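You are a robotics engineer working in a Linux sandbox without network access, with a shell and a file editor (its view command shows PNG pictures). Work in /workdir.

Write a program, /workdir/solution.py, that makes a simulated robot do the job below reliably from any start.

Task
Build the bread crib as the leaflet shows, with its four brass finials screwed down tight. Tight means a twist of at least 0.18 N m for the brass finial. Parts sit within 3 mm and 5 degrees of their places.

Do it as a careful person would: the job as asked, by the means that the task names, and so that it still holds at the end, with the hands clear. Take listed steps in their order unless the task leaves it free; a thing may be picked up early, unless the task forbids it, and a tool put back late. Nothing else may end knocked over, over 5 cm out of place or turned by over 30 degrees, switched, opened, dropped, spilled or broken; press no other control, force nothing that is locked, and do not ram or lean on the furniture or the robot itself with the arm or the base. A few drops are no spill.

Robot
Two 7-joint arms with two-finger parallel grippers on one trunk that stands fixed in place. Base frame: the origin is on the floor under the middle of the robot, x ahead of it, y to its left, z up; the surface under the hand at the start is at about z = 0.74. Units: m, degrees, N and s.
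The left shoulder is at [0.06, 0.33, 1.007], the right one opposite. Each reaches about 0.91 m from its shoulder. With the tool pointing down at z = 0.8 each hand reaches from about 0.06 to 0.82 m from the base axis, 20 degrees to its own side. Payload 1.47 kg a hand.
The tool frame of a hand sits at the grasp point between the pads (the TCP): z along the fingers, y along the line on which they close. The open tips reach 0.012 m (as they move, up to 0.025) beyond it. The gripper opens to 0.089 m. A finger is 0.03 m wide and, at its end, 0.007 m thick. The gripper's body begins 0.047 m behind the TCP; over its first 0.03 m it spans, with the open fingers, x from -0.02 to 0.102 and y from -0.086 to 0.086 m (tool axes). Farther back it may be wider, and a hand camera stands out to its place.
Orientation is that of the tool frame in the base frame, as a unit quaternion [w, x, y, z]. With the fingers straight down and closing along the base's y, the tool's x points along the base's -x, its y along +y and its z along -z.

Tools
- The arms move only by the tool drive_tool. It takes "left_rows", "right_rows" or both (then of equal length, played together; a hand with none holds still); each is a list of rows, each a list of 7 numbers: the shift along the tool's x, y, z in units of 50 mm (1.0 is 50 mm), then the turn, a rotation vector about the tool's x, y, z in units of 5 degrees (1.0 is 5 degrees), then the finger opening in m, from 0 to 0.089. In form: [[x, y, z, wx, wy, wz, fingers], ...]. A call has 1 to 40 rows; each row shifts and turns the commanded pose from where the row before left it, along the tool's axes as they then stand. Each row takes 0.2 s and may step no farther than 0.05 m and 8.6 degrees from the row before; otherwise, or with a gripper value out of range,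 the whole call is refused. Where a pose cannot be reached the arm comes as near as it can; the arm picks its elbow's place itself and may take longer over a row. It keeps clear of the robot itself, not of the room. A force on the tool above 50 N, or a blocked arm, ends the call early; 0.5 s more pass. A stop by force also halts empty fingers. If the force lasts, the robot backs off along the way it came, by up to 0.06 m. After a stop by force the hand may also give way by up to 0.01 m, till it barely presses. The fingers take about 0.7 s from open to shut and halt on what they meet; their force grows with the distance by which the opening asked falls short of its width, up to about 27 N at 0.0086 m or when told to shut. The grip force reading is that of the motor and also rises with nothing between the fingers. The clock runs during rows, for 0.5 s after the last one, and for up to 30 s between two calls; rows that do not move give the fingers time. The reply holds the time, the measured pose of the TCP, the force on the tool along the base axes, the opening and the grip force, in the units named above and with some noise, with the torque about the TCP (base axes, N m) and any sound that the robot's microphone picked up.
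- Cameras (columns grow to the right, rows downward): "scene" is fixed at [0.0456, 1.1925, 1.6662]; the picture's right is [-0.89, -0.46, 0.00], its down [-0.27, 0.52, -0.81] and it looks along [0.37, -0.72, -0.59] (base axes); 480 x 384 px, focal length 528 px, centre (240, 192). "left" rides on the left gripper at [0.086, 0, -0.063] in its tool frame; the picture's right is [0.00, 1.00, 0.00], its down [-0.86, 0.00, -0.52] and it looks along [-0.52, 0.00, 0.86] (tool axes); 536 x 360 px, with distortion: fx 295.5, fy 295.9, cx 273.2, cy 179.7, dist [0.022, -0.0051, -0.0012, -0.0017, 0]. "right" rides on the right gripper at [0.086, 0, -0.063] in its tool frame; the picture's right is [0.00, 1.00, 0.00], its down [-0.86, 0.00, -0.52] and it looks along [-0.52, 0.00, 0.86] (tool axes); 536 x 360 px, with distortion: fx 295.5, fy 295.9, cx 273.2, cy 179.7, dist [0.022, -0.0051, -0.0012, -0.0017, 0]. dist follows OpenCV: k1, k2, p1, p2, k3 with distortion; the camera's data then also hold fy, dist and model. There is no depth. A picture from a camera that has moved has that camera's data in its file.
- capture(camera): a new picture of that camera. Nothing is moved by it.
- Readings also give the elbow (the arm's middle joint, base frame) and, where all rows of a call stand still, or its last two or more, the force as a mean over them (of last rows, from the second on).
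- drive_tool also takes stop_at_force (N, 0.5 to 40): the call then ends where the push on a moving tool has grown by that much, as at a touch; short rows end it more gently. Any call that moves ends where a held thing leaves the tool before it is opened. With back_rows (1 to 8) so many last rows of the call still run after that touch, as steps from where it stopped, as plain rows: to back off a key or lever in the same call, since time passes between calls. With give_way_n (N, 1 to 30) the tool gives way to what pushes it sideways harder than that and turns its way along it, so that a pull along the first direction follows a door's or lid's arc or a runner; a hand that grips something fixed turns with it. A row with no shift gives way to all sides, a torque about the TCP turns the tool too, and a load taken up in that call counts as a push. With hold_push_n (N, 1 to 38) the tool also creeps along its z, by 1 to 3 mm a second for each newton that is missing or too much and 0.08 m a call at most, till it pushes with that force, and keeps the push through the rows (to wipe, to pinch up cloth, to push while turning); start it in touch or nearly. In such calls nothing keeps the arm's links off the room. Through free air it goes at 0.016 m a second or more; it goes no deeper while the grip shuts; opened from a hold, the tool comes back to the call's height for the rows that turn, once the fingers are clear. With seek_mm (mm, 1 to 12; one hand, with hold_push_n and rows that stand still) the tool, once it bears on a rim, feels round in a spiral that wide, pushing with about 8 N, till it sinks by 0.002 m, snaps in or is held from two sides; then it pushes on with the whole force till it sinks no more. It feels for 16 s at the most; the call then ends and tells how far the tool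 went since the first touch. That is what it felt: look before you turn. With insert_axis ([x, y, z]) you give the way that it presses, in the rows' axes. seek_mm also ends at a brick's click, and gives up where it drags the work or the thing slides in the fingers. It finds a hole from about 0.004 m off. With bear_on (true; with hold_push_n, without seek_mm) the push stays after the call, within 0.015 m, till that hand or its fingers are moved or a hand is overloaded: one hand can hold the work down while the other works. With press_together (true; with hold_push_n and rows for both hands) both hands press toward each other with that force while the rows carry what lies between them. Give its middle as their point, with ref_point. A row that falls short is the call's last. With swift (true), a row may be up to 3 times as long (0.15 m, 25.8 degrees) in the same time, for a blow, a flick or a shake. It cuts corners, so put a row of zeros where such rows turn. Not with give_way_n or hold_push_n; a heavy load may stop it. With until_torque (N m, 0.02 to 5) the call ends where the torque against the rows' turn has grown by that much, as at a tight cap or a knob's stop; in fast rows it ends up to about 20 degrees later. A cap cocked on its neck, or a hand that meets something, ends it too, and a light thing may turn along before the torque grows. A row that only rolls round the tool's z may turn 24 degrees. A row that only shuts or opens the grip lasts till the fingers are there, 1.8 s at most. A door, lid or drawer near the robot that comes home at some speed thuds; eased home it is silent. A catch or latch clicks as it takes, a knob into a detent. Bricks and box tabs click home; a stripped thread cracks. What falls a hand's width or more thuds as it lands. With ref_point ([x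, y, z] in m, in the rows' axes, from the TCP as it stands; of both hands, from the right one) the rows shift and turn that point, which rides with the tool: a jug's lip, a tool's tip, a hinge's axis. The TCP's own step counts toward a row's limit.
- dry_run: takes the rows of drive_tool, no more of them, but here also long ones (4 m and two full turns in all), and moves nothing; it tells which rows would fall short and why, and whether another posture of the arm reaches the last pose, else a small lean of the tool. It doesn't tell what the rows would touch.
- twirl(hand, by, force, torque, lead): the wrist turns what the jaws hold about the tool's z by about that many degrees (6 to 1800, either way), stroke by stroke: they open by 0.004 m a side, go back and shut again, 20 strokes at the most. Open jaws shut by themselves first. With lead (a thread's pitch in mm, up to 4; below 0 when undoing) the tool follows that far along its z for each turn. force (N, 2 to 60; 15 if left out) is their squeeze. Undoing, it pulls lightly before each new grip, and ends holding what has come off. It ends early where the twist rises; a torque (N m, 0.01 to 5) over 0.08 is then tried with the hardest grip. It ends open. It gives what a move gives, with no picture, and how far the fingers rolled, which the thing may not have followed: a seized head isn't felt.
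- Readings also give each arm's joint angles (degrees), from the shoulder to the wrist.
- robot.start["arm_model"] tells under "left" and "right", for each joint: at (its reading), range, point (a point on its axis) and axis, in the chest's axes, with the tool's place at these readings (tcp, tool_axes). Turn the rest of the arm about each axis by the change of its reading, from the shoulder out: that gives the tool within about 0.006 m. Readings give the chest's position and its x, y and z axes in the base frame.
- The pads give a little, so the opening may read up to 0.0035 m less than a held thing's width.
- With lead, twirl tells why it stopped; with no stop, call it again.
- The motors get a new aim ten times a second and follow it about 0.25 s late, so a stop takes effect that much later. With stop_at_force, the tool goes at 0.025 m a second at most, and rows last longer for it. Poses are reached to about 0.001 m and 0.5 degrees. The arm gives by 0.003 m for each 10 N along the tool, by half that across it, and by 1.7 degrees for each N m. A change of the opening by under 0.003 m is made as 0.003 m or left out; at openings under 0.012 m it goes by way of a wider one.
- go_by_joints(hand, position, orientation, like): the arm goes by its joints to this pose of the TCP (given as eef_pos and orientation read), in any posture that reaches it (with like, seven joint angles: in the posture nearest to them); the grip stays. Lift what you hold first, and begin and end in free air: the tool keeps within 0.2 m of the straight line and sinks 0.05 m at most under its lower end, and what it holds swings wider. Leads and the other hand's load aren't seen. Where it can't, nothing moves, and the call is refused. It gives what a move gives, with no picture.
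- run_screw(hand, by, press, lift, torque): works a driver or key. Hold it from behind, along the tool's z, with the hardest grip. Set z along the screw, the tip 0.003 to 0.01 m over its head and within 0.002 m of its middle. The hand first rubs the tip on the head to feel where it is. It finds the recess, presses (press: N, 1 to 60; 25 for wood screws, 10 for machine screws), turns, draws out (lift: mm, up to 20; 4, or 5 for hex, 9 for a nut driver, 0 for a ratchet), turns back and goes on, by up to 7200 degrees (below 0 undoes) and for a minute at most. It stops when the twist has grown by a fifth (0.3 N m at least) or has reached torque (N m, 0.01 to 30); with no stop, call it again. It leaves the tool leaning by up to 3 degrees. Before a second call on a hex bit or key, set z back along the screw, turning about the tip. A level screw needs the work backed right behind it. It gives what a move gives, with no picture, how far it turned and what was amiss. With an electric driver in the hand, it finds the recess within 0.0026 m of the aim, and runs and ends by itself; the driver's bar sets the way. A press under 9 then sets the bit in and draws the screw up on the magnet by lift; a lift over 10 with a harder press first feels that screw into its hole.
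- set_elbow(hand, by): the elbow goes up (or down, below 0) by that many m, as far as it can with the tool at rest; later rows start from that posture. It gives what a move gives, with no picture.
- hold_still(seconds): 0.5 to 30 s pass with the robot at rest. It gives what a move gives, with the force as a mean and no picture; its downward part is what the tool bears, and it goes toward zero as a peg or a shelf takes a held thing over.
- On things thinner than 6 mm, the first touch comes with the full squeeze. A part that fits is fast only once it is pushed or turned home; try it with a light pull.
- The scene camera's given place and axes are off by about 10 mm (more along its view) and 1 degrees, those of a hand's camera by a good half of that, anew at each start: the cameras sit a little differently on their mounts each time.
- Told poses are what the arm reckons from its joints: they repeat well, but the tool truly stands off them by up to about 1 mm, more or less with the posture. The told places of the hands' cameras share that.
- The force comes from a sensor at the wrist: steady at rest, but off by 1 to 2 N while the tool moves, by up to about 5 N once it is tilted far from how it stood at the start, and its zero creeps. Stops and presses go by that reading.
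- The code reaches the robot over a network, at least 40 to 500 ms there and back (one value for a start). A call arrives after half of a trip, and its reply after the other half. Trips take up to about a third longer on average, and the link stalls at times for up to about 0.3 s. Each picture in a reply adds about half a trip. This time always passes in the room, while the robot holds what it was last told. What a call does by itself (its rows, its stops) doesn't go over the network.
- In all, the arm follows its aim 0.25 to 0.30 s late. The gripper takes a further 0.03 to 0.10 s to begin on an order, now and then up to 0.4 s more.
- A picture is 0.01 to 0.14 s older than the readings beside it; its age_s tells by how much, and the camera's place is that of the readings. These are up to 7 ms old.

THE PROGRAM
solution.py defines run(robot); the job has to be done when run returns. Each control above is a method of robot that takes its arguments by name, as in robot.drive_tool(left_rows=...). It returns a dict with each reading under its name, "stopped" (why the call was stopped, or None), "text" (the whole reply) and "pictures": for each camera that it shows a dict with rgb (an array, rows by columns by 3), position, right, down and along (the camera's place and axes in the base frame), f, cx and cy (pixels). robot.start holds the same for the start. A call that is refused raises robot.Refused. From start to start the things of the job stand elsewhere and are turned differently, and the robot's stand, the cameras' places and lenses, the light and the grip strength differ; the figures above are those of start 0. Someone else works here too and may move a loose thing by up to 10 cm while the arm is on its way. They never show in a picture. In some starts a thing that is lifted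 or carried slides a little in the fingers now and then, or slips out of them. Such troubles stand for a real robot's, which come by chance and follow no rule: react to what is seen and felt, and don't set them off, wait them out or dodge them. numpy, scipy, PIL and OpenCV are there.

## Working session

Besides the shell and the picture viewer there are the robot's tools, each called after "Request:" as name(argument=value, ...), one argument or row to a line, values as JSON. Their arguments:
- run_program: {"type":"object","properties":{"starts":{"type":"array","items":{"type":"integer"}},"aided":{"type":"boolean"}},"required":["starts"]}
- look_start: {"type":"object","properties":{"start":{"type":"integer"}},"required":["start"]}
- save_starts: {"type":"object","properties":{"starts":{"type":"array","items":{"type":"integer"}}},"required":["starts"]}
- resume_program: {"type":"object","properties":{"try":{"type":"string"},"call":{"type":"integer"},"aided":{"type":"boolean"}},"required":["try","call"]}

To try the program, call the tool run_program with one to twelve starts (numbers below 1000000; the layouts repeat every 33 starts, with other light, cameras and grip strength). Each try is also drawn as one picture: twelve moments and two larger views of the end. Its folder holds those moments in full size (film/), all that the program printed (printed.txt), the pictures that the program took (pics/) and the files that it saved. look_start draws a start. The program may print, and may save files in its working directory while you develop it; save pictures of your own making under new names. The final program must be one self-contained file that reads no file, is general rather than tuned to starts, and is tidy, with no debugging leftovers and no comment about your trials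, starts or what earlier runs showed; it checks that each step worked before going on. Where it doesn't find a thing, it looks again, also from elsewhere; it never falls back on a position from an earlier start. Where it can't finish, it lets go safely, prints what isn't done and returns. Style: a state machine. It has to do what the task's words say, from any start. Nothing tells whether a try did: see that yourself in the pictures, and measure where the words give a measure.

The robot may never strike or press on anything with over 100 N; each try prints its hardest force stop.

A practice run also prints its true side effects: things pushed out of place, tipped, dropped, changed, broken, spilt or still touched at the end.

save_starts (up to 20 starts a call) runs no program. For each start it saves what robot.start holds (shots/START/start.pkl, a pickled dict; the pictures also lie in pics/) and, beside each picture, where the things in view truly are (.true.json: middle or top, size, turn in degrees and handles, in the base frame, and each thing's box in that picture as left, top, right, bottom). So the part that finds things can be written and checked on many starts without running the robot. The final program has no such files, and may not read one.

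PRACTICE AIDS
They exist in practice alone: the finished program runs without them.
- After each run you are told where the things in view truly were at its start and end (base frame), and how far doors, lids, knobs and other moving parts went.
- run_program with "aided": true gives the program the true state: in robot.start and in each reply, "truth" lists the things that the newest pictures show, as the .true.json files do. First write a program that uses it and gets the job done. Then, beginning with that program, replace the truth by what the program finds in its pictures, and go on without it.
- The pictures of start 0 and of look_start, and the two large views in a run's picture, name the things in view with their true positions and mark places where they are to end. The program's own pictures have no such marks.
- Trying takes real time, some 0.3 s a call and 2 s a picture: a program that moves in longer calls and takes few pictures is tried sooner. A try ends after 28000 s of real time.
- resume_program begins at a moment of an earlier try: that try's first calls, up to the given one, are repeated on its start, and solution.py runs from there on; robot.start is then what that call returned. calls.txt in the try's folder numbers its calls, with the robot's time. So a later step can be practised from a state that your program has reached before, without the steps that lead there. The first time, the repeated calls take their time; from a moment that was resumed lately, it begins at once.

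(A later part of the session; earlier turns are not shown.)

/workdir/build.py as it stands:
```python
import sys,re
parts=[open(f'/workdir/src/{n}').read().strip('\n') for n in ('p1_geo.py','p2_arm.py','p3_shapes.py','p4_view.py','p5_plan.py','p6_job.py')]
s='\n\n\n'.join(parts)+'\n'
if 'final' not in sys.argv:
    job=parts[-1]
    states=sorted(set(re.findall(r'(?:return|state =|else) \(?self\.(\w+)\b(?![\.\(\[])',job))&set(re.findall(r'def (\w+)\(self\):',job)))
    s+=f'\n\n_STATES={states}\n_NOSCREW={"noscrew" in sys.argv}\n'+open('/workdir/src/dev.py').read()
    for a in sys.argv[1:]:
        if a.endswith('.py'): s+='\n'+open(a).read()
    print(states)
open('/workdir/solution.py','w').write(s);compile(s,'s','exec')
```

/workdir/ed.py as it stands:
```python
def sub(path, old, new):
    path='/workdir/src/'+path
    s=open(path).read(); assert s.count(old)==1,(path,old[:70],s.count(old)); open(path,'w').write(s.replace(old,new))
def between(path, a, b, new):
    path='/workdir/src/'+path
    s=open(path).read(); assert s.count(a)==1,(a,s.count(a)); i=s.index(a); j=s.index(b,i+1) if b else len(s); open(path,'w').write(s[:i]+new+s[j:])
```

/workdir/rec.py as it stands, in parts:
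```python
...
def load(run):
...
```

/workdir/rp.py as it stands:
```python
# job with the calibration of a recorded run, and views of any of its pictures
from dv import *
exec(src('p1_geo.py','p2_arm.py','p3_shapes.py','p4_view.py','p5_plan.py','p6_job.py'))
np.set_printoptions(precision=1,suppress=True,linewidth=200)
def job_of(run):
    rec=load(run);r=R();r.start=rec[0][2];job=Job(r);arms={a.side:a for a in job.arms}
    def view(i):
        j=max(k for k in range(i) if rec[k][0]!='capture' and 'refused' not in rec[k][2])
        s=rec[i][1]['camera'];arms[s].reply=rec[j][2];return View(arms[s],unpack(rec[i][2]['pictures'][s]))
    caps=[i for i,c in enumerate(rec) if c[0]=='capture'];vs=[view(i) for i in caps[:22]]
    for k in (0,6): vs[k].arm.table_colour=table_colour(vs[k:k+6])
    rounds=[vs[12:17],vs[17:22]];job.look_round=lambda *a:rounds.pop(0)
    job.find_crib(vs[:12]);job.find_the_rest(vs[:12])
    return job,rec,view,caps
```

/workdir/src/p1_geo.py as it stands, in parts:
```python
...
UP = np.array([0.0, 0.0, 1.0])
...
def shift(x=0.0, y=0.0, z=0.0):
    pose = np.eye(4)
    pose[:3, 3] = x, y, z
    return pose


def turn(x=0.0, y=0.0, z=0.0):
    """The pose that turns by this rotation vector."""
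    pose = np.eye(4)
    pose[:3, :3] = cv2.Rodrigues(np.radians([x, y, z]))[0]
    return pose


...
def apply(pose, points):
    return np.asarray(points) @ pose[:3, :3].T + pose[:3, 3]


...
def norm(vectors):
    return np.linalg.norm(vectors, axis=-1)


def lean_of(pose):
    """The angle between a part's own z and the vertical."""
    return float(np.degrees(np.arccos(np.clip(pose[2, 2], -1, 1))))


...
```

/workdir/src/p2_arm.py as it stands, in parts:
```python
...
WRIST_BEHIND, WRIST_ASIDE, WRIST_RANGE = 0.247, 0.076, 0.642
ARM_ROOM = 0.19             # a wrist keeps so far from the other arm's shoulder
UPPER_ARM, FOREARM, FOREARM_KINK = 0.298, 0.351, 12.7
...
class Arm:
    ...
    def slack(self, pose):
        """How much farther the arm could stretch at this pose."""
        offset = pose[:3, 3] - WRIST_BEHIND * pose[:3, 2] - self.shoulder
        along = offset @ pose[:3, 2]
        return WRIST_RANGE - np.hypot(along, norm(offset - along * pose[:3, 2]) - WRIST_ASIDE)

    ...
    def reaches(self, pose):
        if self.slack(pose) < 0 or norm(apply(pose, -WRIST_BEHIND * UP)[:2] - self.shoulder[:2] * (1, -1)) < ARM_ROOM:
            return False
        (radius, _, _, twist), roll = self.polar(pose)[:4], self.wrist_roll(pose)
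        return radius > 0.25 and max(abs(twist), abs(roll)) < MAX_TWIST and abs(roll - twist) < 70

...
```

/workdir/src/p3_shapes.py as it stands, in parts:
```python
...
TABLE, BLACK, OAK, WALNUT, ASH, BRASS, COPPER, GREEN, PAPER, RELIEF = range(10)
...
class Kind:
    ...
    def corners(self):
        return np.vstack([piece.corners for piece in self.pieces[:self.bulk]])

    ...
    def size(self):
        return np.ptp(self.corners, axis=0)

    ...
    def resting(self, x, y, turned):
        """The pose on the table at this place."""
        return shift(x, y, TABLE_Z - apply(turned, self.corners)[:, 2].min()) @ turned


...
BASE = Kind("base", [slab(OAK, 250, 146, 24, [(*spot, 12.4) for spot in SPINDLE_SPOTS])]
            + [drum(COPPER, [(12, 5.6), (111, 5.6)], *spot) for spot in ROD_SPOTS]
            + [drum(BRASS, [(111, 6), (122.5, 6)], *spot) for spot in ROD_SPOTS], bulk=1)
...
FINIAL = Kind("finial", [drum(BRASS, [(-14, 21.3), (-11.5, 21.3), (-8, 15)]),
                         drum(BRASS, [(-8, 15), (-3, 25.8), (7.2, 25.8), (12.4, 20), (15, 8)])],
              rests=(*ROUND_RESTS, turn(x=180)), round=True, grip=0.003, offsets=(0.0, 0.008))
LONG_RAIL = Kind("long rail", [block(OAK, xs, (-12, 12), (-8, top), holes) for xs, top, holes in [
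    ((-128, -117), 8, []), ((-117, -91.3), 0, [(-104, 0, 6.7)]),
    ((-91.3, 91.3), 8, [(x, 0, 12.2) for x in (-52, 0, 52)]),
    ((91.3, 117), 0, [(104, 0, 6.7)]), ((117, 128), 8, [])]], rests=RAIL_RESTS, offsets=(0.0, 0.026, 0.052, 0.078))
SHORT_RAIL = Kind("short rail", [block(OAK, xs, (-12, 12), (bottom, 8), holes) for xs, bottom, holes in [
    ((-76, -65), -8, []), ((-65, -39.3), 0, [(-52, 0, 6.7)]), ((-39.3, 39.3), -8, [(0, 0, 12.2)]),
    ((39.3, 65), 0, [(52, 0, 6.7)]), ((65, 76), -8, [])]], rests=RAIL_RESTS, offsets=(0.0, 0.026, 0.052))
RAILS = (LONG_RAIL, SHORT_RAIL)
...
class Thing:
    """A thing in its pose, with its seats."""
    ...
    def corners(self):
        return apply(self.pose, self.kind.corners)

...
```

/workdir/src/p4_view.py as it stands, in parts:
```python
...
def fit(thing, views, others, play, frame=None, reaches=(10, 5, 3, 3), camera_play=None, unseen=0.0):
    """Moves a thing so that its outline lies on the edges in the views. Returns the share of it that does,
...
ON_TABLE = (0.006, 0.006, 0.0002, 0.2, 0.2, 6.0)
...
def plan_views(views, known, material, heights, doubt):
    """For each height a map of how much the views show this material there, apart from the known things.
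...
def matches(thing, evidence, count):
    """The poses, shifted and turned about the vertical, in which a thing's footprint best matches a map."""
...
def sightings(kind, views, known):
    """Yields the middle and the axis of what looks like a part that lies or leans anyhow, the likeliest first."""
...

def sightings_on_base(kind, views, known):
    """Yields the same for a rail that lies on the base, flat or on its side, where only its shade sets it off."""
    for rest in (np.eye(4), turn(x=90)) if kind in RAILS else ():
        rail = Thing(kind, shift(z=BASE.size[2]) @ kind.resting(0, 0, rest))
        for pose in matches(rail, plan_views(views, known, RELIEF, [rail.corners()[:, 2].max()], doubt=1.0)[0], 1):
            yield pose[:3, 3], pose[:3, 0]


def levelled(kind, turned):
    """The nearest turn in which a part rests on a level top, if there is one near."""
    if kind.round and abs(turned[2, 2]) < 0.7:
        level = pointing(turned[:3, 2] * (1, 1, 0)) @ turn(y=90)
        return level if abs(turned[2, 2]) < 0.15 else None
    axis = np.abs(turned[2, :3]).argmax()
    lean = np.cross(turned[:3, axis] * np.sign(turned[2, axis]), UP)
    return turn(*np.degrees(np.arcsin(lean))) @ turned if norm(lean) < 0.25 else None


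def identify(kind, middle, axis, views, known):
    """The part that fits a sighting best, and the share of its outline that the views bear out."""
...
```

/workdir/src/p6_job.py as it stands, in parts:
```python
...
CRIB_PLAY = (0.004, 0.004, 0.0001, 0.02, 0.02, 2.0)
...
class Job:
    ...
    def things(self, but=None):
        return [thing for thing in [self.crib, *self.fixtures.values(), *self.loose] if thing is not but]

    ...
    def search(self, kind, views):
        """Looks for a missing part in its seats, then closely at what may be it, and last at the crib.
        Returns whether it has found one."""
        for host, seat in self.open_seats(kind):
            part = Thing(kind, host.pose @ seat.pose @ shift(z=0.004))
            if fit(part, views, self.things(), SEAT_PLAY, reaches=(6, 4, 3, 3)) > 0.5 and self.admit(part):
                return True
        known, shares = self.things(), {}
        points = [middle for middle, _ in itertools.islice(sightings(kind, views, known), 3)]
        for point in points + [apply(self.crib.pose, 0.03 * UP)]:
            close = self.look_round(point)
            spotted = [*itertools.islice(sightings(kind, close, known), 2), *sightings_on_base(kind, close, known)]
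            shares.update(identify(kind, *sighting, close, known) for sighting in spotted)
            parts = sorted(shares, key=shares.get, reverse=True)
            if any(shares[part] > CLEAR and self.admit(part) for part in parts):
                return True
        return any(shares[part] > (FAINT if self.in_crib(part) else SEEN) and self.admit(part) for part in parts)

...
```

```bash
cd /workdir && cat > e.py <<'EOF'
from ed import *
between('p4_view.py','def sightings_on_base(','def levelled(','')
open('src/p4_view.py','a').write('''

def rails_on_base(kind, views, known):
    """Yields the same for a rail that lies on the base, on any of its faces, where only its shade sets it off."""
    for roll in range(0, 360, 90):
        rail = Thing(kind, shift(z=BASE.size[2]) @ kind.resting(0, 0, turn(x=roll)))
        for pose in matches(rail, plan_views(views, known, RELIEF, [rail.corners()[:, 2].max()], doubt=1.0)[0], 1):
            rail.pose = pose
            yield rail, fit(rail, views, known, ON_TABLE, reaches=(14, 10, 6, 5, 3, 3))
''')
sub('p6_job.py','''            spotted = [*itertools.islice(sightings(kind, close, known), 2), *sightings_on_base(kind, close, known)]
            shares.update(identify(kind, *sighting, close, known) for sighting in spotted)
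''','''            shares.update(identify(kind, middle, axis, close, known)
                          for middle, axis in itertools.islice(sightings(kind, close, known), 2))
            if kind in RAILS:
                shares.update(rails_on_base(kind, close, known))
''')
sub('p2_arm.py','# a wrist keeps so far from the other arm\'s shoulder','# a wrist keeps so far from either shoulder')
sub('p2_arm.py','''        if self.slack(pose) < 0 or norm(apply(pose, -WRIST_BEHIND * UP)[:2] - self.shoulder[:2] * (1, -1)) < ARM_ROOM:
''','''        x, y, _ = apply(pose, -WRIST_BEHIND * UP)
        if self.slack(pose) < 0 or np.hypot(x - self.shoulder[0], abs(y) - abs(self.shoulder[1])) < ARM_ROOM:
''')
EOF
python e.py; tail -c 900 src/p4_view.py | head -8; cat > t29.py <<'EOF'
from rp import *
C={'a':(('032_start78',(288,314),[13],LONG_RAIL),('033_start113',(342,367,442),[13],LONG_RAIL)),
   'b':(('034_start135',(378,),[12,13],SHORT_RAIL),('034_start146',(450,),[12,13],SHORT_RAIL),('034_start153',(445,),[12,13],SHORT_RAIL))}
for run,lasts,k,kind in C[sys.argv[1]]:
    job,rec,view,caps=job_of(run)
    for i in list(range(12))+k: job.seats[i].filled=True
    job.loose=[p for p in job.loose if p.kind in (SHORT_RAIL,FINIAL)]
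    if '153' in run: job.crib.pose=shift(.644,.075,.752)@turn(z=-97)
    for last in lasts:
        vs=[view(i) for i in [c for c in caps if c<=last][-5:]]
        print(run,last,round(fit(job.crib,vs,[],CRIB_PLAY),2),end=' ')
        for p,sh in rails_on_base(kind,vs,job.things()):
            print('|',(p.pose[:3,3]*1000).round(),round(lean_of(p.pose)),round(sh,2),end='')
        print()
EOF
export OMP_NUM_THREADS=1; python t29.py a > a.txt & python t29.py b > b.txt; wait; cat a.txt b.txt
python - <<'EOF'
# how near the wrist came to its own shoulder in the whole tries
from rp import *
import glob
lo=[]
for d in sorted(glob.glob('runs/0[23]*'))[-58:]:
    m=9
    for n,a,r in load(d[5:]):
        if n=='drive_tool' and 'refused' not in r:
            s='left' if 'left_rows' in a else 'right';w,x,y,z=r[s+'_orientation']
            p=np.array(r[s+'_eef_pos'])-WRIST_BEHIND*Rotation.from_quat([x,y,z,w]).as_matrix()[:,2]
            m=min(m,np.hypot(p[0]-.06,p[1]-(.33 if s=='left' else -.33)))
    lo.append((round(float(m),3),d[5:]))
print(sorted(lo)[:8])
EOF
```

```text
 = Thing(kind, shift(*part.pose[:3, 3]) @ level)
        fit(part, views, known, LEVEL, reaches=(5, 3))
        gap = min(part.corners()[:, 2].min() - TABLE_Z - np.array([0, BASE.size[2], RACK.size[2]]), key=abs)
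        part.pose = shift(z=-gap * (abs(gap) < 0.003)) @ part.pose
        shares[part] = rated(part, ON_TABLE) + 0.08
    return max(shares.items(), key=lambda entry: entry[1])


032_start78 288 0.75 | [532. -30. 772.] 0 0.73| [531. -27. 776.] 90 0.27| [532. -30. 772.] 180 0.94| [529. -32. 776.] 90 0.31
032_start78 314 0.74 | [532. -30. 772.] 0 0.69| [540. -33. 776.] 90 0.03| [532. -30. 772.] 180 0.87| [539. -32. 776.] 90 0.07
033_start113 342 0.65 | [590. 184. 772.] 0 0.1| [588. 182. 776.] 90 0.34| [588. 179. 772.] 180 0.07| [588. 182. 776.] 90 0.34
033_start113 367 0.74 | [629. 166. 772.] 0 0.08| [588. 181. 776.] 90 0.27| [630. 163. 772.] 180 0.13| [588. 181. 776.] 90 0.2
033_start113 442 0.75 | [628. 164. 772.] 0 0.08| [623. 168. 776.] 90 0.69| [629. 165. 772.] 180 0.07| [623. 168. 776.] 90 0.65
034_start135 378 0.83 | [495. -11. 772.] 0 0.25| [573.  -4. 776.] 90 0.13| [495. -11. 772.] 180 0.23| [571. -10. 776.] 90 0.06
034_start146 450 0.75 | [578. 247. 772.] 0 0.11| [668. 163. 776.] 90 0.29| [577. 249. 772.] 180 0.14| [668. 163. 776.] 90 0.24
034_start153 445 0.81 | [567.  87. 772.] 0 0.05| [562.  81. 776.] 90 0.08| [567.  86. 772.] 180 0.15| [562.  81. 776.] 90 0.14
[(0.112, '034_start140'), (0.158, '030_start63'), (0.158, '033_start120'), (0.158, '033_start92'), (0.158, '034_start135'), (0.159, '032_start83'), (0.159, '032_start92'), (0.159, '034_start153')]
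```

```bash
cd /workdir && cat > e.py <<'EOF'
from ed import *
between('p4_view.py','def rails_on_base(',None,'''def rails_on_base(kind, views, known):
    """Yields rails that may lie on the base, where only their shade sets them off, each with its share."""
    for roll in range(0, 360, 90):
        lying = Thing(kind, shift(z=BASE.size[2]) @ kind.resting(0, 0, turn(x=roll)))
        evidence = plan_views(views, known, RELIEF, [lying.corners()[:, 2].max()], doubt=1.0)[0]
        for pose, along in itertools.product(matches(lying, evidence, 1), np.linspace(-0.04, 0.04, 5)):
            rail = Thing(kind, pose @ shift(along))
            yield rail, fit(rail, views, known, ON_TABLE, reaches=(14, 10, 6, 5, 3, 3))
''')
EOF
python e.py; export OMP_NUM_THREADS=1; sed -i 's/for p,sh in rails_on_base(kind,vs,job.things()):/for p,sh in sorted(rails_on_base(kind,vs,job.things()),key=lambda e:-e[1])[:2]:/' t29.py; python t29.py a > a.txt & python t29.py b > b.txt; wait; cat a.txt b.txt; python build.py final; awk 'length>120' solution.py; python -m pyflakes solution.py 2>&1 | head; wc -l solution.py; grep -n "print(\|open(\|truth\|_S\b" solution.py; sed -n '/def search/,/def admit/p;/def make_room/,/def undo/p' solution.py
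```

```text
032_start78 288 0.75 | [532. -30. 772.] 180 0.94| [532. -30. 772.] 180 0.93
032_start78 314 0.74 | [532. -30. 772.] 180 0.87| [532. -30. 772.] 180 0.86
033_start113 342 0.65 | [621. 168. 776.] 90 0.89| [588. 182. 776.] 90 0.34
033_start113 367 0.74 | [623. 168. 776.] 90 0.7| [623. 168. 776.] 90 0.59
033_start113 442 0.75 | [623. 168. 776.] 90 0.69| [623. 168. 776.] 90 0.65
034_start135 378 0.83 | [495. -11. 772.] 0 0.25| [495. -11. 772.] 180 0.23
034_start146 450 0.75 | [614. 236. 772.] 0 0.39| [668. 163. 776.] 90 0.29
034_start153 445 0.81 | [571. 124. 772.] 180 0.18| [563.  48. 772.] 0 0.18
python3.13: No module named pyflakes
1689 solution.py
1123:                print(f"{state.__name__}: {setback}")
1683:            print("Not done:", ", ".join(f"{count} x {what}" for what, count in undone.items()))
1685:            print("The crib is built and its finials are tight.")
    def search(self, kind, views):
        """Looks for a missing part in its seats, then closely at what may be it, and last at the crib.
        Returns whether it has found one."""
        for host, seat in self.open_seats(kind):
            part = Thing(kind, host.pose @ seat.pose @ shift(z=0.004))
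            if fit(part, views, self.things(), SEAT_PLAY, reaches=(6, 4, 3, 3)) > 0.5 and self.admit(part):
                return True
        known, shares = self.things(), {}
        points = [middle for middle, _ in itertools.islice(sightings(kind, views, known), 3)]
        for point in points + [apply(self.crib.pose, 0.03 * UP)]:
            close = self.look_round(point)
            shares.update(identify(kind, middle, axis, close, known)
                          for middle, axis in itertools.islice(sightings(kind, close, known), 2))
            if kind in RAILS:
                shares.update(rails_on_base(kind, close, known))
            parts = sorted(shares, key=shares.get, reverse=True)
            if any(shares[part] > CLEAR and self.admit(part) for part in parts):
                return True
        return any(shares[part] > (FAINT if self.in_crib(part) else SEEN) and self.admit(part) for part in parts)

    def admit(self, part):
    def make_room(self):
        """Frees a part that the hand cannot get at: what is in the way is put by, or else the part is pushed clear."""
        part, neighbours = self.part, [other for other in self.loose if other is not self.part]
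        for other in in_the_way(self.arms, part, [self.crib, *self.fixtures.values()], neighbours):
            self.plan_for([other], direct=False)
            if self.move:
                return self.approach
        self.part = part
        if not self.in_crib(part) or picks(self.arms, part, skin_of(self.things())):
            return self.shove
        seats = {Thing(seat.kind, self.crib.pose @ seat.pose): seat for seat in self.seats if seat.filled}
        others = in_the_way(self.arms, part, [Thing(BASE, self.crib.pose), *self.things(but=self.crib)], seats)
        if not others:
            return self.shove
        topmost = list(seats)[-1]
        self.seat = seats[others[-1] if topmost.kind in (SPINDLE, POST) else topmost]
        return self.undo

    def undo(self):
```

Request:
run_program(
  starts=[199,202,204,207,209,212,215,218,221,224,227,230],
)

```text
start 199: the program ran to its end; ended at 1581 s after 570 calls; force stops 0; side effects: none; picture: runs/035_start199/film.png
truly, at the start (base frame, m): crib base middle [0.487, 0.008, 0.807], turned 100.0 degrees; ash spindle middle [0.614, 0.349, 0.804], turned -90.0 degrees; ash spindle middle [0.614, 0.303, 0.804], turned -90.0 degrees; ash spindle middle [0.614, 0.257, 0.804], turned -90.0 degrees; ash spindle middle [0.614, 0.211, 0.804], turned -90.0 degrees; ash spindle middle [0.666, 0.349, 0.804], turned -90.0 degrees; ash spindle middle [0.666, 0.303, 0.804], turned -90.0 degrees; ash spindle middle [0.666, 0.257, 0.804], turned -90.0 degrees; ash spindle middle [0.666, 0.211, 0.804], turned -90.0 degrees; turned post middle [0.752, -0.165, 0.782], turned 79.0 degrees; turned post middle [0.643, -0.264, 0.782], turned -82.0 degrees; turned post middle [0.443, -0.205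, 0.782], turned 33.0 degrees; turned post middle [0.699, -0.349, 0.782], turned -131.0 degrees; long rail middle [0.724, 0.163, 0.748], turned 90.0 degrees; short rail middle [0.633, -0.476, 0.748], turned 129.0 degrees; long rail middle [0.848, 0.307, 0.748], turned 89.0 degrees
truly, at the end (base frame, m): crib base middle [0.474, 0.01, 0.807], turned 93.0 degrees; ash spindle middle [0.424, -0.044, 0.804], turned 99.0 degrees; ash spindle middle [0.523, 0.065, 0.804], turned -28.0 degrees; ash spindle middle [0.422, 0.008, 0.804], turned 154.0 degrees; ash spindle middle [0.42, 0.06, 0.804], turned 3.0 degrees; ash spindle middle [0.528, -0.04, 0.804], turned 151.0 degrees; ash spindle middle [0.526, 0.012, 0.804], turned -147.0 degrees; ash spindle middle [0.479, -0.094, 0.804], turned -118.0 degrees; ash spindle middle [0.469, 0.114, 0.804], turned -46.0 degrees; turned post middle [0.427, -0.096, 0.806], turned 33.0 degrees; turned post middle [0.417, 0.112, 0.806], turned 51.0 degrees; turned post middle [0.531, -0.092, 0.806], turned 44.0 degrees; long rail middle [0.526, 0.013, 0.856], turned 93.0 degrees; short rail middle [0.479, -0.093, 0.856], turned -177.0 degrees; long rail middle [0.422, 0.008, 0.856], turned 93.0 degrees; short rail middle [0.469, 0.114, 0.856], turned 3.0 degrees
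The crib is built and its finials are tight.

start 202: the program ran to its end; ended at 1604 s after 543 calls; force stops 0; side effects: none; picture: runs/035_start202/film.png
truly, at the start (base frame, m): crib base middle [0.488, 0.045, 0.807], turned 13.0 degrees; ash spindle middle [0.564, 0.349, 0.804], turned -90.0 degrees; ash spindle middle [0.564, 0.303, 0.804], turned -90.0 degrees; ash spindle middle [0.564, 0.257, 0.804], turned -90.0 degrees; ash spindle middle [0.564, 0.211, 0.804], turned -90.0 degrees; ash spindle middle [0.616, 0.349, 0.804], turned -90.0 degrees; ash spindle middle [0.616, 0.303, 0.804], turned -90.0 degrees; ash spindle middle [0.616, 0.257, 0.804], turned -90.0 degrees; ash spindle middle [0.616, 0.211, 0.804], turned -90.0 degrees; turned post middle [0.542, -0.322, 0.782], turned 155.0 degrees; turned post middle [0.642, -0.395, 0.782], turned -40.0 degrees; turned post middle [0.583, -0.146, 0.782], turned -126.0 degrees; turned post middle [0.548, -0.096, 0.782], turned 86.0 degrees; long rail middle [0.447, 0.297, 0.748], turned 61.0 degrees; short rail middle [0.689, -0.066, 0.748], turned -83.0 degrees; long rail middle [0.691, 0.293, 0.748], turned 90.0 degrees
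truly, at the end (base frame, m): crib base middle [0.48, 0.04, 0.807], turned 9.0 degrees; ash spindle middle [0.54, -0.003, 0.804], turned -172.0 degrees; ash spindle middle [0.583, 0.057, 0.804], turned -140.0 degrees; ash spindle middle [0.42, 0.082, 0.804], turned 118.0 degrees; ash spindle middle [0.472, 0.091, 0.804], turned -40.0 degrees; ash spindle middle [0.523, 0.1, 0.804], turned -124.0 degrees; ash spindle middle [0.438, -0.02, 0.804], turned 130.0 degrees; ash spindle middle [0.489, -0.012, 0.804], turned -109.0 degrees; ash spindle middle [0.378, 0.022, 0.804], turned 169.0 degrees; turned post middle [0.37, 0.074, 0.806], turned -66.0 degrees; turned post middle [0.387, -0.029, 0.806], turned 110.0 degrees; turned post middle [0.574, 0.107, 0.806], turned -46.0 degrees; turned post middle [0.591, 0.005, 0.806], turned 86.0 degrees; long rail middle [0.472, 0.091, 0.856], turned 10.0 degrees; short rail middle [0.583, 0.057, 0.856], turned -81.0 degrees; long rail middle [0.489, -0.012, 0.856], turned -171.0 degrees
The crib is built and its finials are tight.

start 204: the program ran to its end; ended at 2244 s after 716 calls; force stops 0; side effects: none; picture: runs/035_start204/film.png
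truly, at the start (base frame, m): crib base middle [0.595, 0.0, 0.807], turned -90.0 degrees; ash spindle middle [0.564, 0.349, 0.804], turned -90.0 degrees; ash spindle middle [0.564, 0.303, 0.804], turned -90.0 degrees; ash spindle middle [0.564, 0.257, 0.804], turned -90.0 degrees; ash spindle middle [0.564, 0.211, 0.804], turned -90.0 degrees; ash spindle middle [0.616, 0.349, 0.804], turned -90.0 degrees; ash spindle middle [0.616, 0.303, 0.804], turned -90.0 degrees; ash spindle middle [0.616, 0.257, 0.804], turned -90.0 degrees; ash spindle middle [0.616, 0.211, 0.804], turned -90.0 degrees; turned post middle [0.69, -0.332, 0.782], turned -25.0 degrees; turned post middle [0.774, -0.343, 0.782], turned 100.0 degrees; turned post middle [0.409, -0.238, 0.782], turned -146.0 degrees; turned post middle [0.509, -0.475, 0.782], turned -122.0 degrees; long rail middle [0.6, 0.157, 0.748], turned 1.0 degrees; short rail middle [0.708, -0.092, 0.748], turned -91.0 degrees; long rail middle [0.797, 0.296, 0.748], turned 161.0 degrees
truly, at the end (base frame, m): crib base middle [0.595, -0.001, 0.807], turned -91.0 degrees; ash spindle middle [0.647, -0.053, 0.804], turned 148.0 degrees; ash spindle middle [0.543, -0.052, 0.804], turned 160.0 degrees; ash spindle middle [0.594, -0.105, 0.804], turned -119.0 degrees; ash spindle middle [0.596, 0.103, 0.804], turned -63.0 degrees; ash spindle middle [0.647, -0.001, 0.804], turned -167.0 degrees; ash spindle middle [0.544, 0.052, 0.804], turned -1.0 degrees; ash spindle middle [0.648, 0.051, 0.804], turned -30.0 degrees; ash spindle middle [0.543, 0.0, 0.804], turned 158.0 degrees; turned post middle [0.646, -0.105, 0.806], turned -71.0 degrees; turned post middle [0.542, -0.104, 0.806], turned 49.0 degrees; turned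 post middle [0.649, 0.103, 0.806], turned -47.0 degrees; turned post middle [0.545, 0.103, 0.806], turned 37.0 degrees; long rail middle [0.544, 0.0, 0.856], turned -91.0 degrees; short rail middle [0.597, 0.103, 0.856], turned 179.0 degrees; long rail middle [0.647, -0.002, 0.856], turned 89.0 degrees
approach: something is in the way at the long rail
carry: stopped in row 5 (right hand): the held thing left the tool; the commanded pose is now the measured one
The crib is built and its finials are tight.

start 207: the program ran to its end; ended at 1349 s after 536 calls; force stops 0; side effects: none; picture: runs/035_start207/film.png
truly, at the start (base frame, m): crib base middle [0.546, 0.068, 0.807], turned -18.0 degrees; ash spindle middle [0.614, 0.349, 0.804], turned -90.0 degrees; ash spindle middle [0.614, 0.303, 0.804], turned -90.0 degrees; ash spindle middle [0.614, 0.257, 0.804], turned -90.0 degrees; ash spindle middle [0.614, 0.211, 0.804], turned -90.0 degrees; ash spindle middle [0.666, 0.349, 0.804], turned -90.0 degrees; ash spindle middle [0.666, 0.303, 0.804], turned -90.0 degrees; ash spindle middle [0.666, 0.257, 0.804], turned -90.0 degrees; ash spindle middle [0.666, 0.211, 0.804], turned -90.0 degrees; turned post middle [0.603, -0.372, 0.782], turned -54.0 degrees; turned post middle [0.565, -0.274, 0.782], turned 111.0 degrees; turned post middle [0.621, -0.264, 0.782], turned 20.0 degrees; turned post middle [0.896, -0.321, 0.782], turned -159.0 degrees; long rail middle [0.749, 0.133, 0.748], turned -91.0 degrees; short rail middle [0.774, -0.205, 0.748], turned 90.0 degrees; long rail middle [0.827, 0.11, 0.748], turned -100.0 degrees
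truly, at the end (base frame, m): crib base middle [0.546, 0.068, 0.807], turned -18.0 degrees; ash spindle middle [0.611, 0.101, 0.804], turned -144.0 degrees; ash spindle middle [0.53, 0.018, 0.804], turned -137.0 degrees; ash spindle middle [0.562, 0.117, 0.804], turned -78.0 degrees; ash spindle middle [0.447, 0.099, 0.804], turned 141.0 degrees; ash spindle middle [0.58, 0.002, 0.804], turned 153.0 degrees; ash spindle middle [0.645, 0.037, 0.804], turned -157.0 degrees; ash spindle middle [0.481, 0.034, 0.804], turned 101.0 degrees; ash spindle middle [0.512, 0.133, 0.804], turned -68.0 degrees; turned post middle [0.463, 0.148, 0.806], turned 56.0 degrees; turned post middle [0.432, 0.05, 0.806], turned -135.0 degrees; turned post middle [0.63, -0.013, 0.806], turned -39.0 degrees; turned post middle [0.96, -0.339, 0.753], turned -102.0 degrees; long rail middle [0.749, 0.133, 0.748], turned -91.0 degrees; short rail middle [0.774, -0.205, 0.748], turned 90.0 degrees; long rail middle [0.827, 0.11, 0.748], turned -100.0 degrees
carry: stopped in row 6 (right hand): the held thing left the tool; the commanded pose is now the measured one
shove: there is no way to bring a post to its place
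shove: there is no way to bring a post to its place
shove: there is no way to bring a post to its place
shove: there is no way to bring a post to its place
shove: there is no way to bring a post to its place
shove: there is no way to bring a post to its place
shove: there is no way to bring a post to its place
shove: there is no way to bring a post to its place
Not done: 1 x post not seen in its place, 2 x long rail not seen in its place, 2 x short rail not seen in its place, 4 x finial not seen in its place

start 209: the program ran to its end; ended at 1763 s after 614 calls; force stops 0; side effects: none; picture: runs/035_start209/film.png
truly, at the start (base frame, m): crib base middle [0.691, 0.011, 0.807], turned -90.0 degrees; ash spindle middle [0.664, 0.349, 0.804], turned -90.0 degrees; ash spindle middle [0.664, 0.303, 0.804], turned -90.0 degrees; ash spindle middle [0.664, 0.257, 0.804], turned -90.0 degrees; ash spindle middle [0.664, 0.211, 0.804], turned -90.0 degrees; ash spindle middle [0.716, 0.349, 0.804], turned -90.0 degrees; ash spindle middle [0.716, 0.303, 0.804], turned -90.0 degrees; ash spindle middle [0.716, 0.257, 0.804], turned -90.0 degrees; ash spindle middle [0.716, 0.211, 0.804], turned -90.0 degrees; turned post middle [0.842, -0.414, 0.782], turned -61.0 degrees; turned post middle [0.807, -0.073, 0.782], turned 14.0 degrees; turned post middle [0.716, -0.436, 0.782], turned -170.0 degrees; turned post middle [0.567, -0.09, 0.782], turned 113.0 degrees; long rail middle [0.808, 0.099, 0.748], turned -90.0 degrees; short rail middle [0.823, -0.211, 0.748], turned -55.0 degrees; long rail middle [0.65, 0.429, 0.748], turned 164.0 degrees
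truly, at the end (base frame, m): crib base middle [0.668, 0.007, 0.807], turned -95.0 degrees; ash spindle middle [0.611, -0.04, 0.804], turned 93.0 degrees; ash spindle middle [0.621, 0.064, 0.804], turned -5.0 degrees; ash spindle middle [0.724, 0.054, 0.804], turned 6.0 degrees; ash spindle middle [0.715, -0.049, 0.804], turned -114.0 degrees; ash spindle middle [0.677, 0.111, 0.804], turned -126.0 degrees; ash spindle middle [0.616, 0.012, 0.804], turned 85.0 degrees; ash spindle middle [0.72, 0.003, 0.804], turned -105.0 degrees; ash spindle middle [0.658, -0.096, 0.804], turned -105.0 degrees; turned post middle [0.71, -0.101, 0.806], turned -54.0 degrees; turned post middle [0.729, 0.106, 0.806], turned -54.0 degrees; turned post middle [0.607, -0.091, 0.806], turned 174.0 degrees; turned post middle [0.626, 0.115, 0.806], turned 180.0 degrees; long rail middle [0.72, 0.003, 0.856], turned -95.0 degrees; short rail middle [0.677, 0.112, 0.856], turned -5.0 degrees; long rail middle [0.616, 0.013, 0.856], turned 85.0 degrees
The crib is built and its finials are tight.

start 212: the program ran to its end; ended at 1708 s after 641 calls; force stops 0; side effects: none; picture: runs/035_start212/film.png
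truly, at the start (base frame, m): crib base middle [0.554, 0.205, 0.807], turned 161.0 degrees; ash spindle middle [0.614, 0.499, 0.804], turned -90.0 degrees; ash spindle middle [0.614, 0.453, 0.804], turned -90.0 degrees; ash spindle middle [0.614, 0.407, 0.804], turned -90.0 degrees; ash spindle middle [0.614, 0.361, 0.804], turned -90.0 degrees; ash spindle middle [0.666, 0.499, 0.804], turned -90.0 degrees; ash spindle middle [0.666, 0.453, 0.804], turned -90.0 degrees; ash spindle middle [0.666, 0.407, 0.804], turned -90.0 degrees; ash spindle middle [0.666, 0.361, 0.804], turned -90.0 degrees; turned post middle [0.454, -0.128, 0.782], turned -128.0 degrees; turned post middle [0.517, -0.122, 0.782], turned 121.0 degrees; turned post middle [0.657, -0.026, 0.782], turned -13.0 degrees; turned post middle [0.586, -0.16, 0.782], turned -87.0 degrees; long rail middle [0.757, 0.309, 0.748], turned -88.0 degrees; short rail middle [0.753, 0.085, 0.748], turned -91.0 degrees; long rail middle [0.815, 0.292, 0.748], turned -89.0 degrees
truly, at the end (base frame, m): crib base middle [0.562, 0.191, 0.807], turned 163.0 degrees; ash spindle middle [0.627, 0.226, 0.804], turned -137.0 degrees; ash spindle middle [0.577, 0.241, 0.804], turned -137.0 degrees; ash spindle middle [0.528, 0.256, 0.804], turned -18.0 degrees; ash spindle middle [0.463, 0.221, 0.804], turned -50.0 degrees; ash spindle middle [0.597, 0.126, 0.804], turned 164.0 degrees; ash spindle middle [0.548, 0.141, 0.804], turned 164.0 degrees; ash spindle middle [0.662, 0.161, 0.804], turned -106.0 degrees; ash spindle middle [0.498, 0.156, 0.804], turned 43.0 degrees; turned post middle [0.647, 0.112, 0.806], turned 95.0 degrees; turned post middle [0.677, 0.211, 0.806], turned 35.0 degrees; turned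 post middle [0.448, 0.171, 0.806], turned -4.0 degrees; long rail middle [0.578, 0.241, 0.856], turned -17.0 degrees; short rail middle [0.662, 0.161, 0.856], turned 73.0 degrees; long rail middle [0.548, 0.141, 0.856], turned -17.0 degrees; short rail middle [0.464, 0.221, 0.856], turned -107.0 degrees
tighten: stopped in row 10 (left hand): the held thing left the tool; the commanded pose is now the measured one
The crib is built and its finials are tight.

start 215: the program ran to its end; ended at 1809 s after 657 calls; force stops 0; side effects: none; picture: runs/035_start215/film.png
truly, at the start (base frame, m): crib base middle [0.497, 0.051, 0.807], turned 101.0 degrees; ash spindle middle [0.614, 0.349, 0.804], turned -90.0 degrees; ash spindle middle [0.614, 0.303, 0.804], turned -90.0 degrees; ash spindle middle [0.614, 0.257, 0.804], turned -90.0 degrees; ash spindle middle [0.614, 0.211, 0.804], turned -90.0 degrees; ash spindle middle [0.666, 0.349, 0.804], turned -90.0 degrees; ash spindle middle [0.666, 0.303, 0.804], turned -90.0 degrees; ash spindle middle [0.666, 0.257, 0.804], turned -90.0 degrees; ash spindle middle [0.666, 0.211, 0.804], turned -90.0 degrees; turned post middle [0.551, -0.245, 0.782], turned -62.0 degrees; turned post middle [0.868, -0.268, 0.782], turned -15.0 degrees; turned post middle [0.497, -0.298, 0.782], turned -102.0 degrees; turned post middle [0.789, -0.282, 0.782], turned -76.0 degrees; long rail middle [0.764, 0.189, 0.748], turned -91.0 degrees; short rail middle [0.642, -0.19, 0.748], turned -78.0 degrees; long rail middle [0.828, 0.141, 0.748], turned -86.0 degrees
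truly, at the end (base frame, m): crib base middle [0.501, 0.058, 0.807], turned 103.0 degrees; ash spindle middle [0.564, 0.02, 0.804], turned 161.0 degrees; ash spindle middle [0.478, 0.159, 0.804], turned -47.0 degrees; ash spindle middle [0.54, 0.121, 0.804], turned -8.0 degrees; ash spindle middle [0.451, 0.046, 0.804], turned 171.0 degrees; ash spindle middle [0.552, 0.071, 0.804], turned -148.0 degrees; ash spindle middle [0.463, -0.004, 0.804], turned 173.0 degrees; ash spindle middle [0.525, -0.043, 0.804], turned -107.0 degrees; ash spindle middle [0.439, 0.097, 0.804], turned -1.0 degrees; turned post middle [0.427, 0.147, 0.806], turned 84.0 degrees; turned post middle [0.528, 0.171, 0.806], turned 99.0 degrees; turned post middle [0.576, -0.031, 0.806], turned -129.0 degrees; turned post middle [0.475, -0.054, 0.806], turned -112.0 degrees; long rail middle [0.552, 0.07, 0.856], turned -77.0 degrees; short rail middle [0.525, -0.043, 0.856], turned -167.0 degrees; long rail middle [0.451, 0.046, 0.856], turned -77.0 degrees
carry: stopped in row 5 (right hand): the held thing left the tool; the commanded pose is now the measured one
grasp: the fingers did not close on the finial
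The crib is built and its finials are tight.

start 218: the program ran to its end; ended at 1547 s after 590 calls; force stops 0; side effects: none; picture: runs/035_start218/film.png
truly, at the start (base frame, m): crib base middle [0.537, 0.011, 0.807], turned 173.0 degrees; ash spindle middle [0.564, 0.349, 0.804], turned -90.0 degrees; ash spindle middle [0.564, 0.303, 0.804], turned -90.0 degrees; ash spindle middle [0.564, 0.257, 0.804], turned -90.0 degrees; ash spindle middle [0.564, 0.211, 0.804], turned -90.0 degrees; ash spindle middle [0.616, 0.349, 0.804], turned -90.0 degrees; ash spindle middle [0.616, 0.303, 0.804], turned -90.0 degrees; ash spindle middle [0.616, 0.257, 0.804], turned -90.0 degrees; ash spindle middle [0.616, 0.211, 0.804], turned -90.0 degrees; turned post middle [0.703, 0.006, 0.782], turned -178.0 degrees; turned post middle [0.525, -0.356, 0.782], turned 120.0 degrees; turned post middle [0.567, -0.253, 0.782], turned 93.0 degrees; turned post middle [0.548, -0.188, 0.782], turned -157.0 degrees; long rail middle [0.701, 0.323, 0.748], turned 90.0 degrees; short rail middle [0.744, -0.377, 0.748], turned 78.0 degrees; long rail middle [0.764, 0.084, 0.748], turned -82.0 degrees
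truly, at the end (base frame, m): crib base middle [0.535, 0.011, 0.807], turned 172.0 degrees; ash spindle middle [0.579, -0.048, 0.804], turned 171.0 degrees; ash spindle middle [0.528, -0.04, 0.804], turned -127.0 degrees; ash spindle middle [0.476, -0.033, 0.804], turned 114.0 degrees; ash spindle middle [0.491, 0.07, 0.804], turned -60.0 degrees; ash spindle middle [0.594, 0.055, 0.804], turned -130.0 degrees; ash spindle middle [0.542, 0.062, 0.804], turned -68.0 degrees; ash spindle middle [0.638, -0.004, 0.804], turned -159.0 degrees; ash spindle middle [0.432, 0.026, 0.804], turned 150.0 degrees; turned post middle [0.646, 0.048, 0.806], turned 144.0 degrees; turned post middle [0.631, -0.055, 0.806], turned 71.0 degrees; turned post middle [0.439, 0.077, 0.806], turned -146.0 degrees; turned post middle [0.425, -0.026, 0.806], turned -56.0 degrees; long rail middle [0.543, 0.063, 0.856], turned 172.0 degrees; short rail middle [0.433, 0.026, 0.856], turned 82.0 degrees; long rail middle [0.528, -0.04, 0.856], turned -8.0 degrees
carry: stopped in row 4 (left hand): the held thing left the tool; the commanded pose is now the measured one
The crib is built and its finials are tight.

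start 221: the program ran to its end; ended at 1580 s after 588 calls; force stops 0; side effects: none; picture: runs/035_start221/film.png
truly, at the start (base frame, m): crib base middle [0.482, 0.149, 0.807], turned 152.0 degrees; ash spindle middle [0.564, 0.449, 0.804], turned -90.0 degrees; ash spindle middle [0.564, 0.403, 0.804], turned -90.0 degrees; ash spindle middle [0.564, 0.357, 0.804], turned -90.0 degrees; ash spindle middle [0.564, 0.311, 0.804], turned -90.0 degrees; ash spindle middle [0.616, 0.449, 0.804], turned -90.0 degrees; ash spindle middle [0.616, 0.403, 0.804], turned -90.0 degrees; ash spindle middle [0.616, 0.357, 0.804], turned -90.0 degrees; ash spindle middle [0.616, 0.311, 0.804], turned -90.0 degrees; turned post middle [0.444, -0.131, 0.782], turned 113.0 degrees; turned post middle [0.774, 0.002, 0.782], turned 14.0 degrees; turned post middle [0.557, -0.381, 0.782], turned -25.0 degrees; turned post middle [0.589, -0.056, 0.782], turned -97.0 degrees; long rail middle [0.696, 0.356, 0.748], turned 75.0 degrees; short rail middle [0.719, 0.058, 0.748], turned -86.0 degrees; long rail middle [0.782, 0.231, 0.748], turned -89.0 degrees
truly, at the end (base frame, m): crib base middle [0.478, 0.152, 0.807], turned 154.0 degrees; ash spindle middle [0.547, 0.176, 0.804], turned -141.0 degrees; ash spindle middle [0.5, 0.199, 0.804], turned -146.0 degrees; ash spindle middle [0.572, 0.107, 0.804], turned -115.0 degrees; ash spindle middle [0.384, 0.197, 0.804], turned 5.0 degrees; ash spindle middle [0.502, 0.083, 0.804], turned 154.0 degrees; ash spindle middle [0.456, 0.105, 0.804], turned 154.0 degrees; ash spindle middle [0.453, 0.221, 0.804], turned -26.0 degrees; ash spindle middle [0.408, 0.128, 0.804], turned 95.0 degrees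; turned post middle [0.549, 0.061, 0.806], turned 103.0 degrees; turned post middle [0.362, 0.15, 0.806], turned 126.0 degrees; turned post middle [0.594, 0.154, 0.806], turned -56.0 degrees; long rail middle [0.501, 0.199, 0.856], turned -26.0 degrees; short rail middle [0.384, 0.197, 0.856], turned 64.0 degrees; long rail middle [0.456, 0.105, 0.856], turned -26.0 degrees; short rail middle [0.572, 0.107, 0.856], turned -116.0 degrees
align: the base is not where it was
The crib is built and its finials are tight.

start 224: the program ran to its end; ended at 1874 s after 658 calls; force stops 0; side effects: none; picture: runs/035_start224/film.png
truly, at the start (base frame, m): crib base middle [0.595, 0.0, 0.807], turned -90.0 degrees; ash spindle middle [0.564, 0.349, 0.804], turned -90.0 degrees; ash spindle middle [0.564, 0.303, 0.804], turned -90.0 degrees; ash spindle middle [0.564, 0.257, 0.804], turned -90.0 degrees; ash spindle middle [0.564, 0.211, 0.804], turned -90.0 degrees; ash spindle middle [0.616, 0.349, 0.804], turned -90.0 degrees; ash spindle middle [0.616, 0.303, 0.804], turned -90.0 degrees; ash spindle middle [0.616, 0.257, 0.804], turned -90.0 degrees; ash spindle middle [0.616, 0.211, 0.804], turned -90.0 degrees; turned post middle [0.458, 0.092, 0.782], turned -50.0 degrees; turned post middle [0.589, -0.29, 0.782], turned -18.0 degrees; turned post middle [0.843, -0.191, 0.782], turned 85.0 degrees; turned post middle [0.437, -0.104, 0.782], turned -136.0 degrees; long rail middle [0.71, 0.16, 0.748], turned -95.0 degrees; short rail middle [0.516, -0.211, 0.748], turned 175.0 degrees; long rail middle [0.775, 0.17, 0.748], turned -91.0 degrees
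truly, at the end (base frame, m): crib base middle [0.593, -0.002, 0.807], turned -92.0 degrees; ash spindle middle [0.645, -0.004, 0.804], turned 162.0 degrees; ash spindle middle [0.647, 0.048, 0.804], turned -33.0 degrees; ash spindle middle [0.541, 0.0, 0.804], turned 148.0 degrees; ash spindle middle [0.597, 0.102, 0.804], turned -51.0 degrees; ash spindle middle [0.643, -0.056, 0.804], turned 146.0 degrees; ash spindle middle [0.543, 0.052, 0.804], turned -2.0 degrees; ash spindle middle [0.539, -0.052, 0.804], turned 156.0 degrees; ash spindle middle [0.589, -0.106, 0.804], turned -106.0 degrees; turned post middle [0.649, 0.099, 0.806], turned 17.0 degrees; turned post middle [0.546, 0.104, 0.806], turned 110.0 degrees; turned post middle [0.537, -0.104, 0.806], turned -9.0 degrees; turned post middle [0.641, -0.108, 0.806], turned 150.0 degrees; long rail middle [0.645, -0.004, 0.856], turned -92.0 degrees; short rail middle [0.589, -0.105, 0.856], turned 178.0 degrees; long rail middle [0.541, 0.001, 0.856], turned -92.0 degrees
carry: stopped in row 19 (left hand): the held thing left the tool; the commanded pose is now the measured one
The crib is built and its finials are tight.

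start 227: the program ran to its end; ended at 1698 s after 585 calls; force stops 0; side effects: none; picture: runs/035_start227/film.png
truly, at the start (base frame, m): crib base middle [0.425, 0.115, 0.807], turned 176.0 degrees; ash spindle middle [0.564, 0.449, 0.804], turned -90.0 degrees; ash spindle middle [0.564, 0.403, 0.804], turned -90.0 degrees; ash spindle middle [0.564, 0.357, 0.804], turned -90.0 degrees; ash spindle middle [0.564, 0.311, 0.804], turned -90.0 degrees; ash spindle middle [0.616, 0.449, 0.804], turned -90.0 degrees; ash spindle middle [0.616, 0.403, 0.804], turned -90.0 degrees; ash spindle middle [0.616, 0.357, 0.804], turned -90.0 degrees; ash spindle middle [0.616, 0.311, 0.804], turned -90.0 degrees; turned post middle [0.64, -0.031, 0.782], turned -114.0 degrees; turned post middle [0.453, -0.207, 0.782], turned 13.0 degrees; turned post middle [0.642, 0.074, 0.782], turned -100.0 degrees; turned post middle [0.613, -0.402, 0.782], turned 120.0 degrees; long rail middle [0.687, 0.288, 0.748], turned -85.0 degrees; short rail middle [0.619, -0.188, 0.748], turned -100.0 degrees; long rail middle [0.749, 0.189, 0.748], turned -87.0 degrees
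truly, at the end (base frame, m): crib base middle [0.423, 0.115, 0.807], turned 175.0 degrees; ash spindle middle [0.47, 0.059, 0.804], turned 174.0 degrees; ash spindle middle [0.526, 0.106, 0.804], turned 145.0 degrees; ash spindle middle [0.427, 0.167, 0.804], turned -129.0 degrees; ash spindle middle [0.319, 0.124, 0.804], turned 145.0 degrees; ash spindle middle [0.479, 0.162, 0.804], turned -127.0 degrees; ash spindle middle [0.418, 0.063, 0.804], turned 172.0 degrees; ash spindle middle [0.367, 0.067, 0.804], turned 53.0 degrees; ash spindle middle [0.376, 0.171, 0.804], turned -65.0 degrees; turned post middle [0.323, 0.176, 0.806], turned -18.0 degrees; turned post middle [0.315, 0.072, 0.806], turned -61.0 degrees; turned post middle [0.531, 0.158, 0.806], turned -38.0 degrees; turned post middle [0.522, 0.054, 0.806], turned 75.0 degrees; long rail middle [0.428, 0.166, 0.856], turned -5.0 degrees; short rail middle [0.32, 0.124, 0.856], turned -95.0 degrees; long rail middle [0.419, 0.063, 0.856], turned -5.0 degrees
grasp: the fingers did not close on the finial
The crib is built and its finials are tight.

start 230: the program ran to its end; ended at 1556 s after 543 calls; force stops 0; side effects: none; picture: runs/035_start230/film.png
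truly, at the start (base frame, m): crib base middle [0.544, 0.067, 0.807], turned -89.0 degrees; ash spindle middle [0.564, 0.399, 0.804], turned -90.0 degrees; ash spindle middle [0.564, 0.353, 0.804], turned -90.0 degrees; ash spindle middle [0.564, 0.307, 0.804], turned -90.0 degrees; ash spindle middle [0.564, 0.261, 0.804], turned -90.0 degrees; ash spindle middle [0.616, 0.399, 0.804], turned -90.0 degrees; ash spindle middle [0.616, 0.353, 0.804], turned -90.0 degrees; ash spindle middle [0.616, 0.307, 0.804], turned -90.0 degrees; ash spindle middle [0.616, 0.261, 0.804], turned -90.0 degrees; turned post middle [0.799, -0.228, 0.782], turned 122.0 degrees; turned post middle [0.515, -0.285, 0.782], turned 150.0 degrees; turned post middle [0.862, -0.197, 0.782], turned -166.0 degrees; turned post middle [0.735, -0.408, 0.782], turned 40.0 degrees; long rail middle [0.729, 0.229, 0.748], turned 115.0 degrees; short rail middle [0.695, -0.123, 0.748], turned -92.0 degrees; long rail middle [0.664, 0.498, 0.748], turned -166.0 degrees
truly, at the end (base frame, m): crib base middle [0.546, 0.068, 0.807], turned -90.0 degrees; ash spindle middle [0.598, 0.068, 0.804], turned -162.0 degrees; ash spindle middle [0.598, 0.119, 0.804], turned -92.0 degrees; ash spindle middle [0.494, 0.016, 0.804], turned 163.0 degrees; ash spindle middle [0.494, 0.12, 0.804], turned 2.0 degrees; ash spindle middle [0.598, 0.015, 0.804], turned 149.0 degrees; ash spindle middle [0.545, -0.036, 0.804], turned 177.0 degrees; ash spindle middle [0.494, 0.068, 0.804], turned 149.0 degrees; ash spindle middle [0.546, 0.172, 0.804], turned -61.0 degrees; turned post middle [0.494, -0.036, 0.806], turned 73.0 degrees; turned post middle [0.495, 0.172, 0.806], turned -80.0 degrees; turned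 post middle [0.599, 0.171, 0.806], turned -69.0 degrees; turned post middle [0.597, -0.036, 0.806], turned -2.0 degrees; long rail middle [0.494, 0.068, 0.856], turned 90.0 degrees; short rail middle [0.546, -0.036, 0.856], turned 180.0 degrees; long rail middle [0.598, 0.068, 0.856], turned 90.0 degrees
The crib is built and its finials are tight.
```

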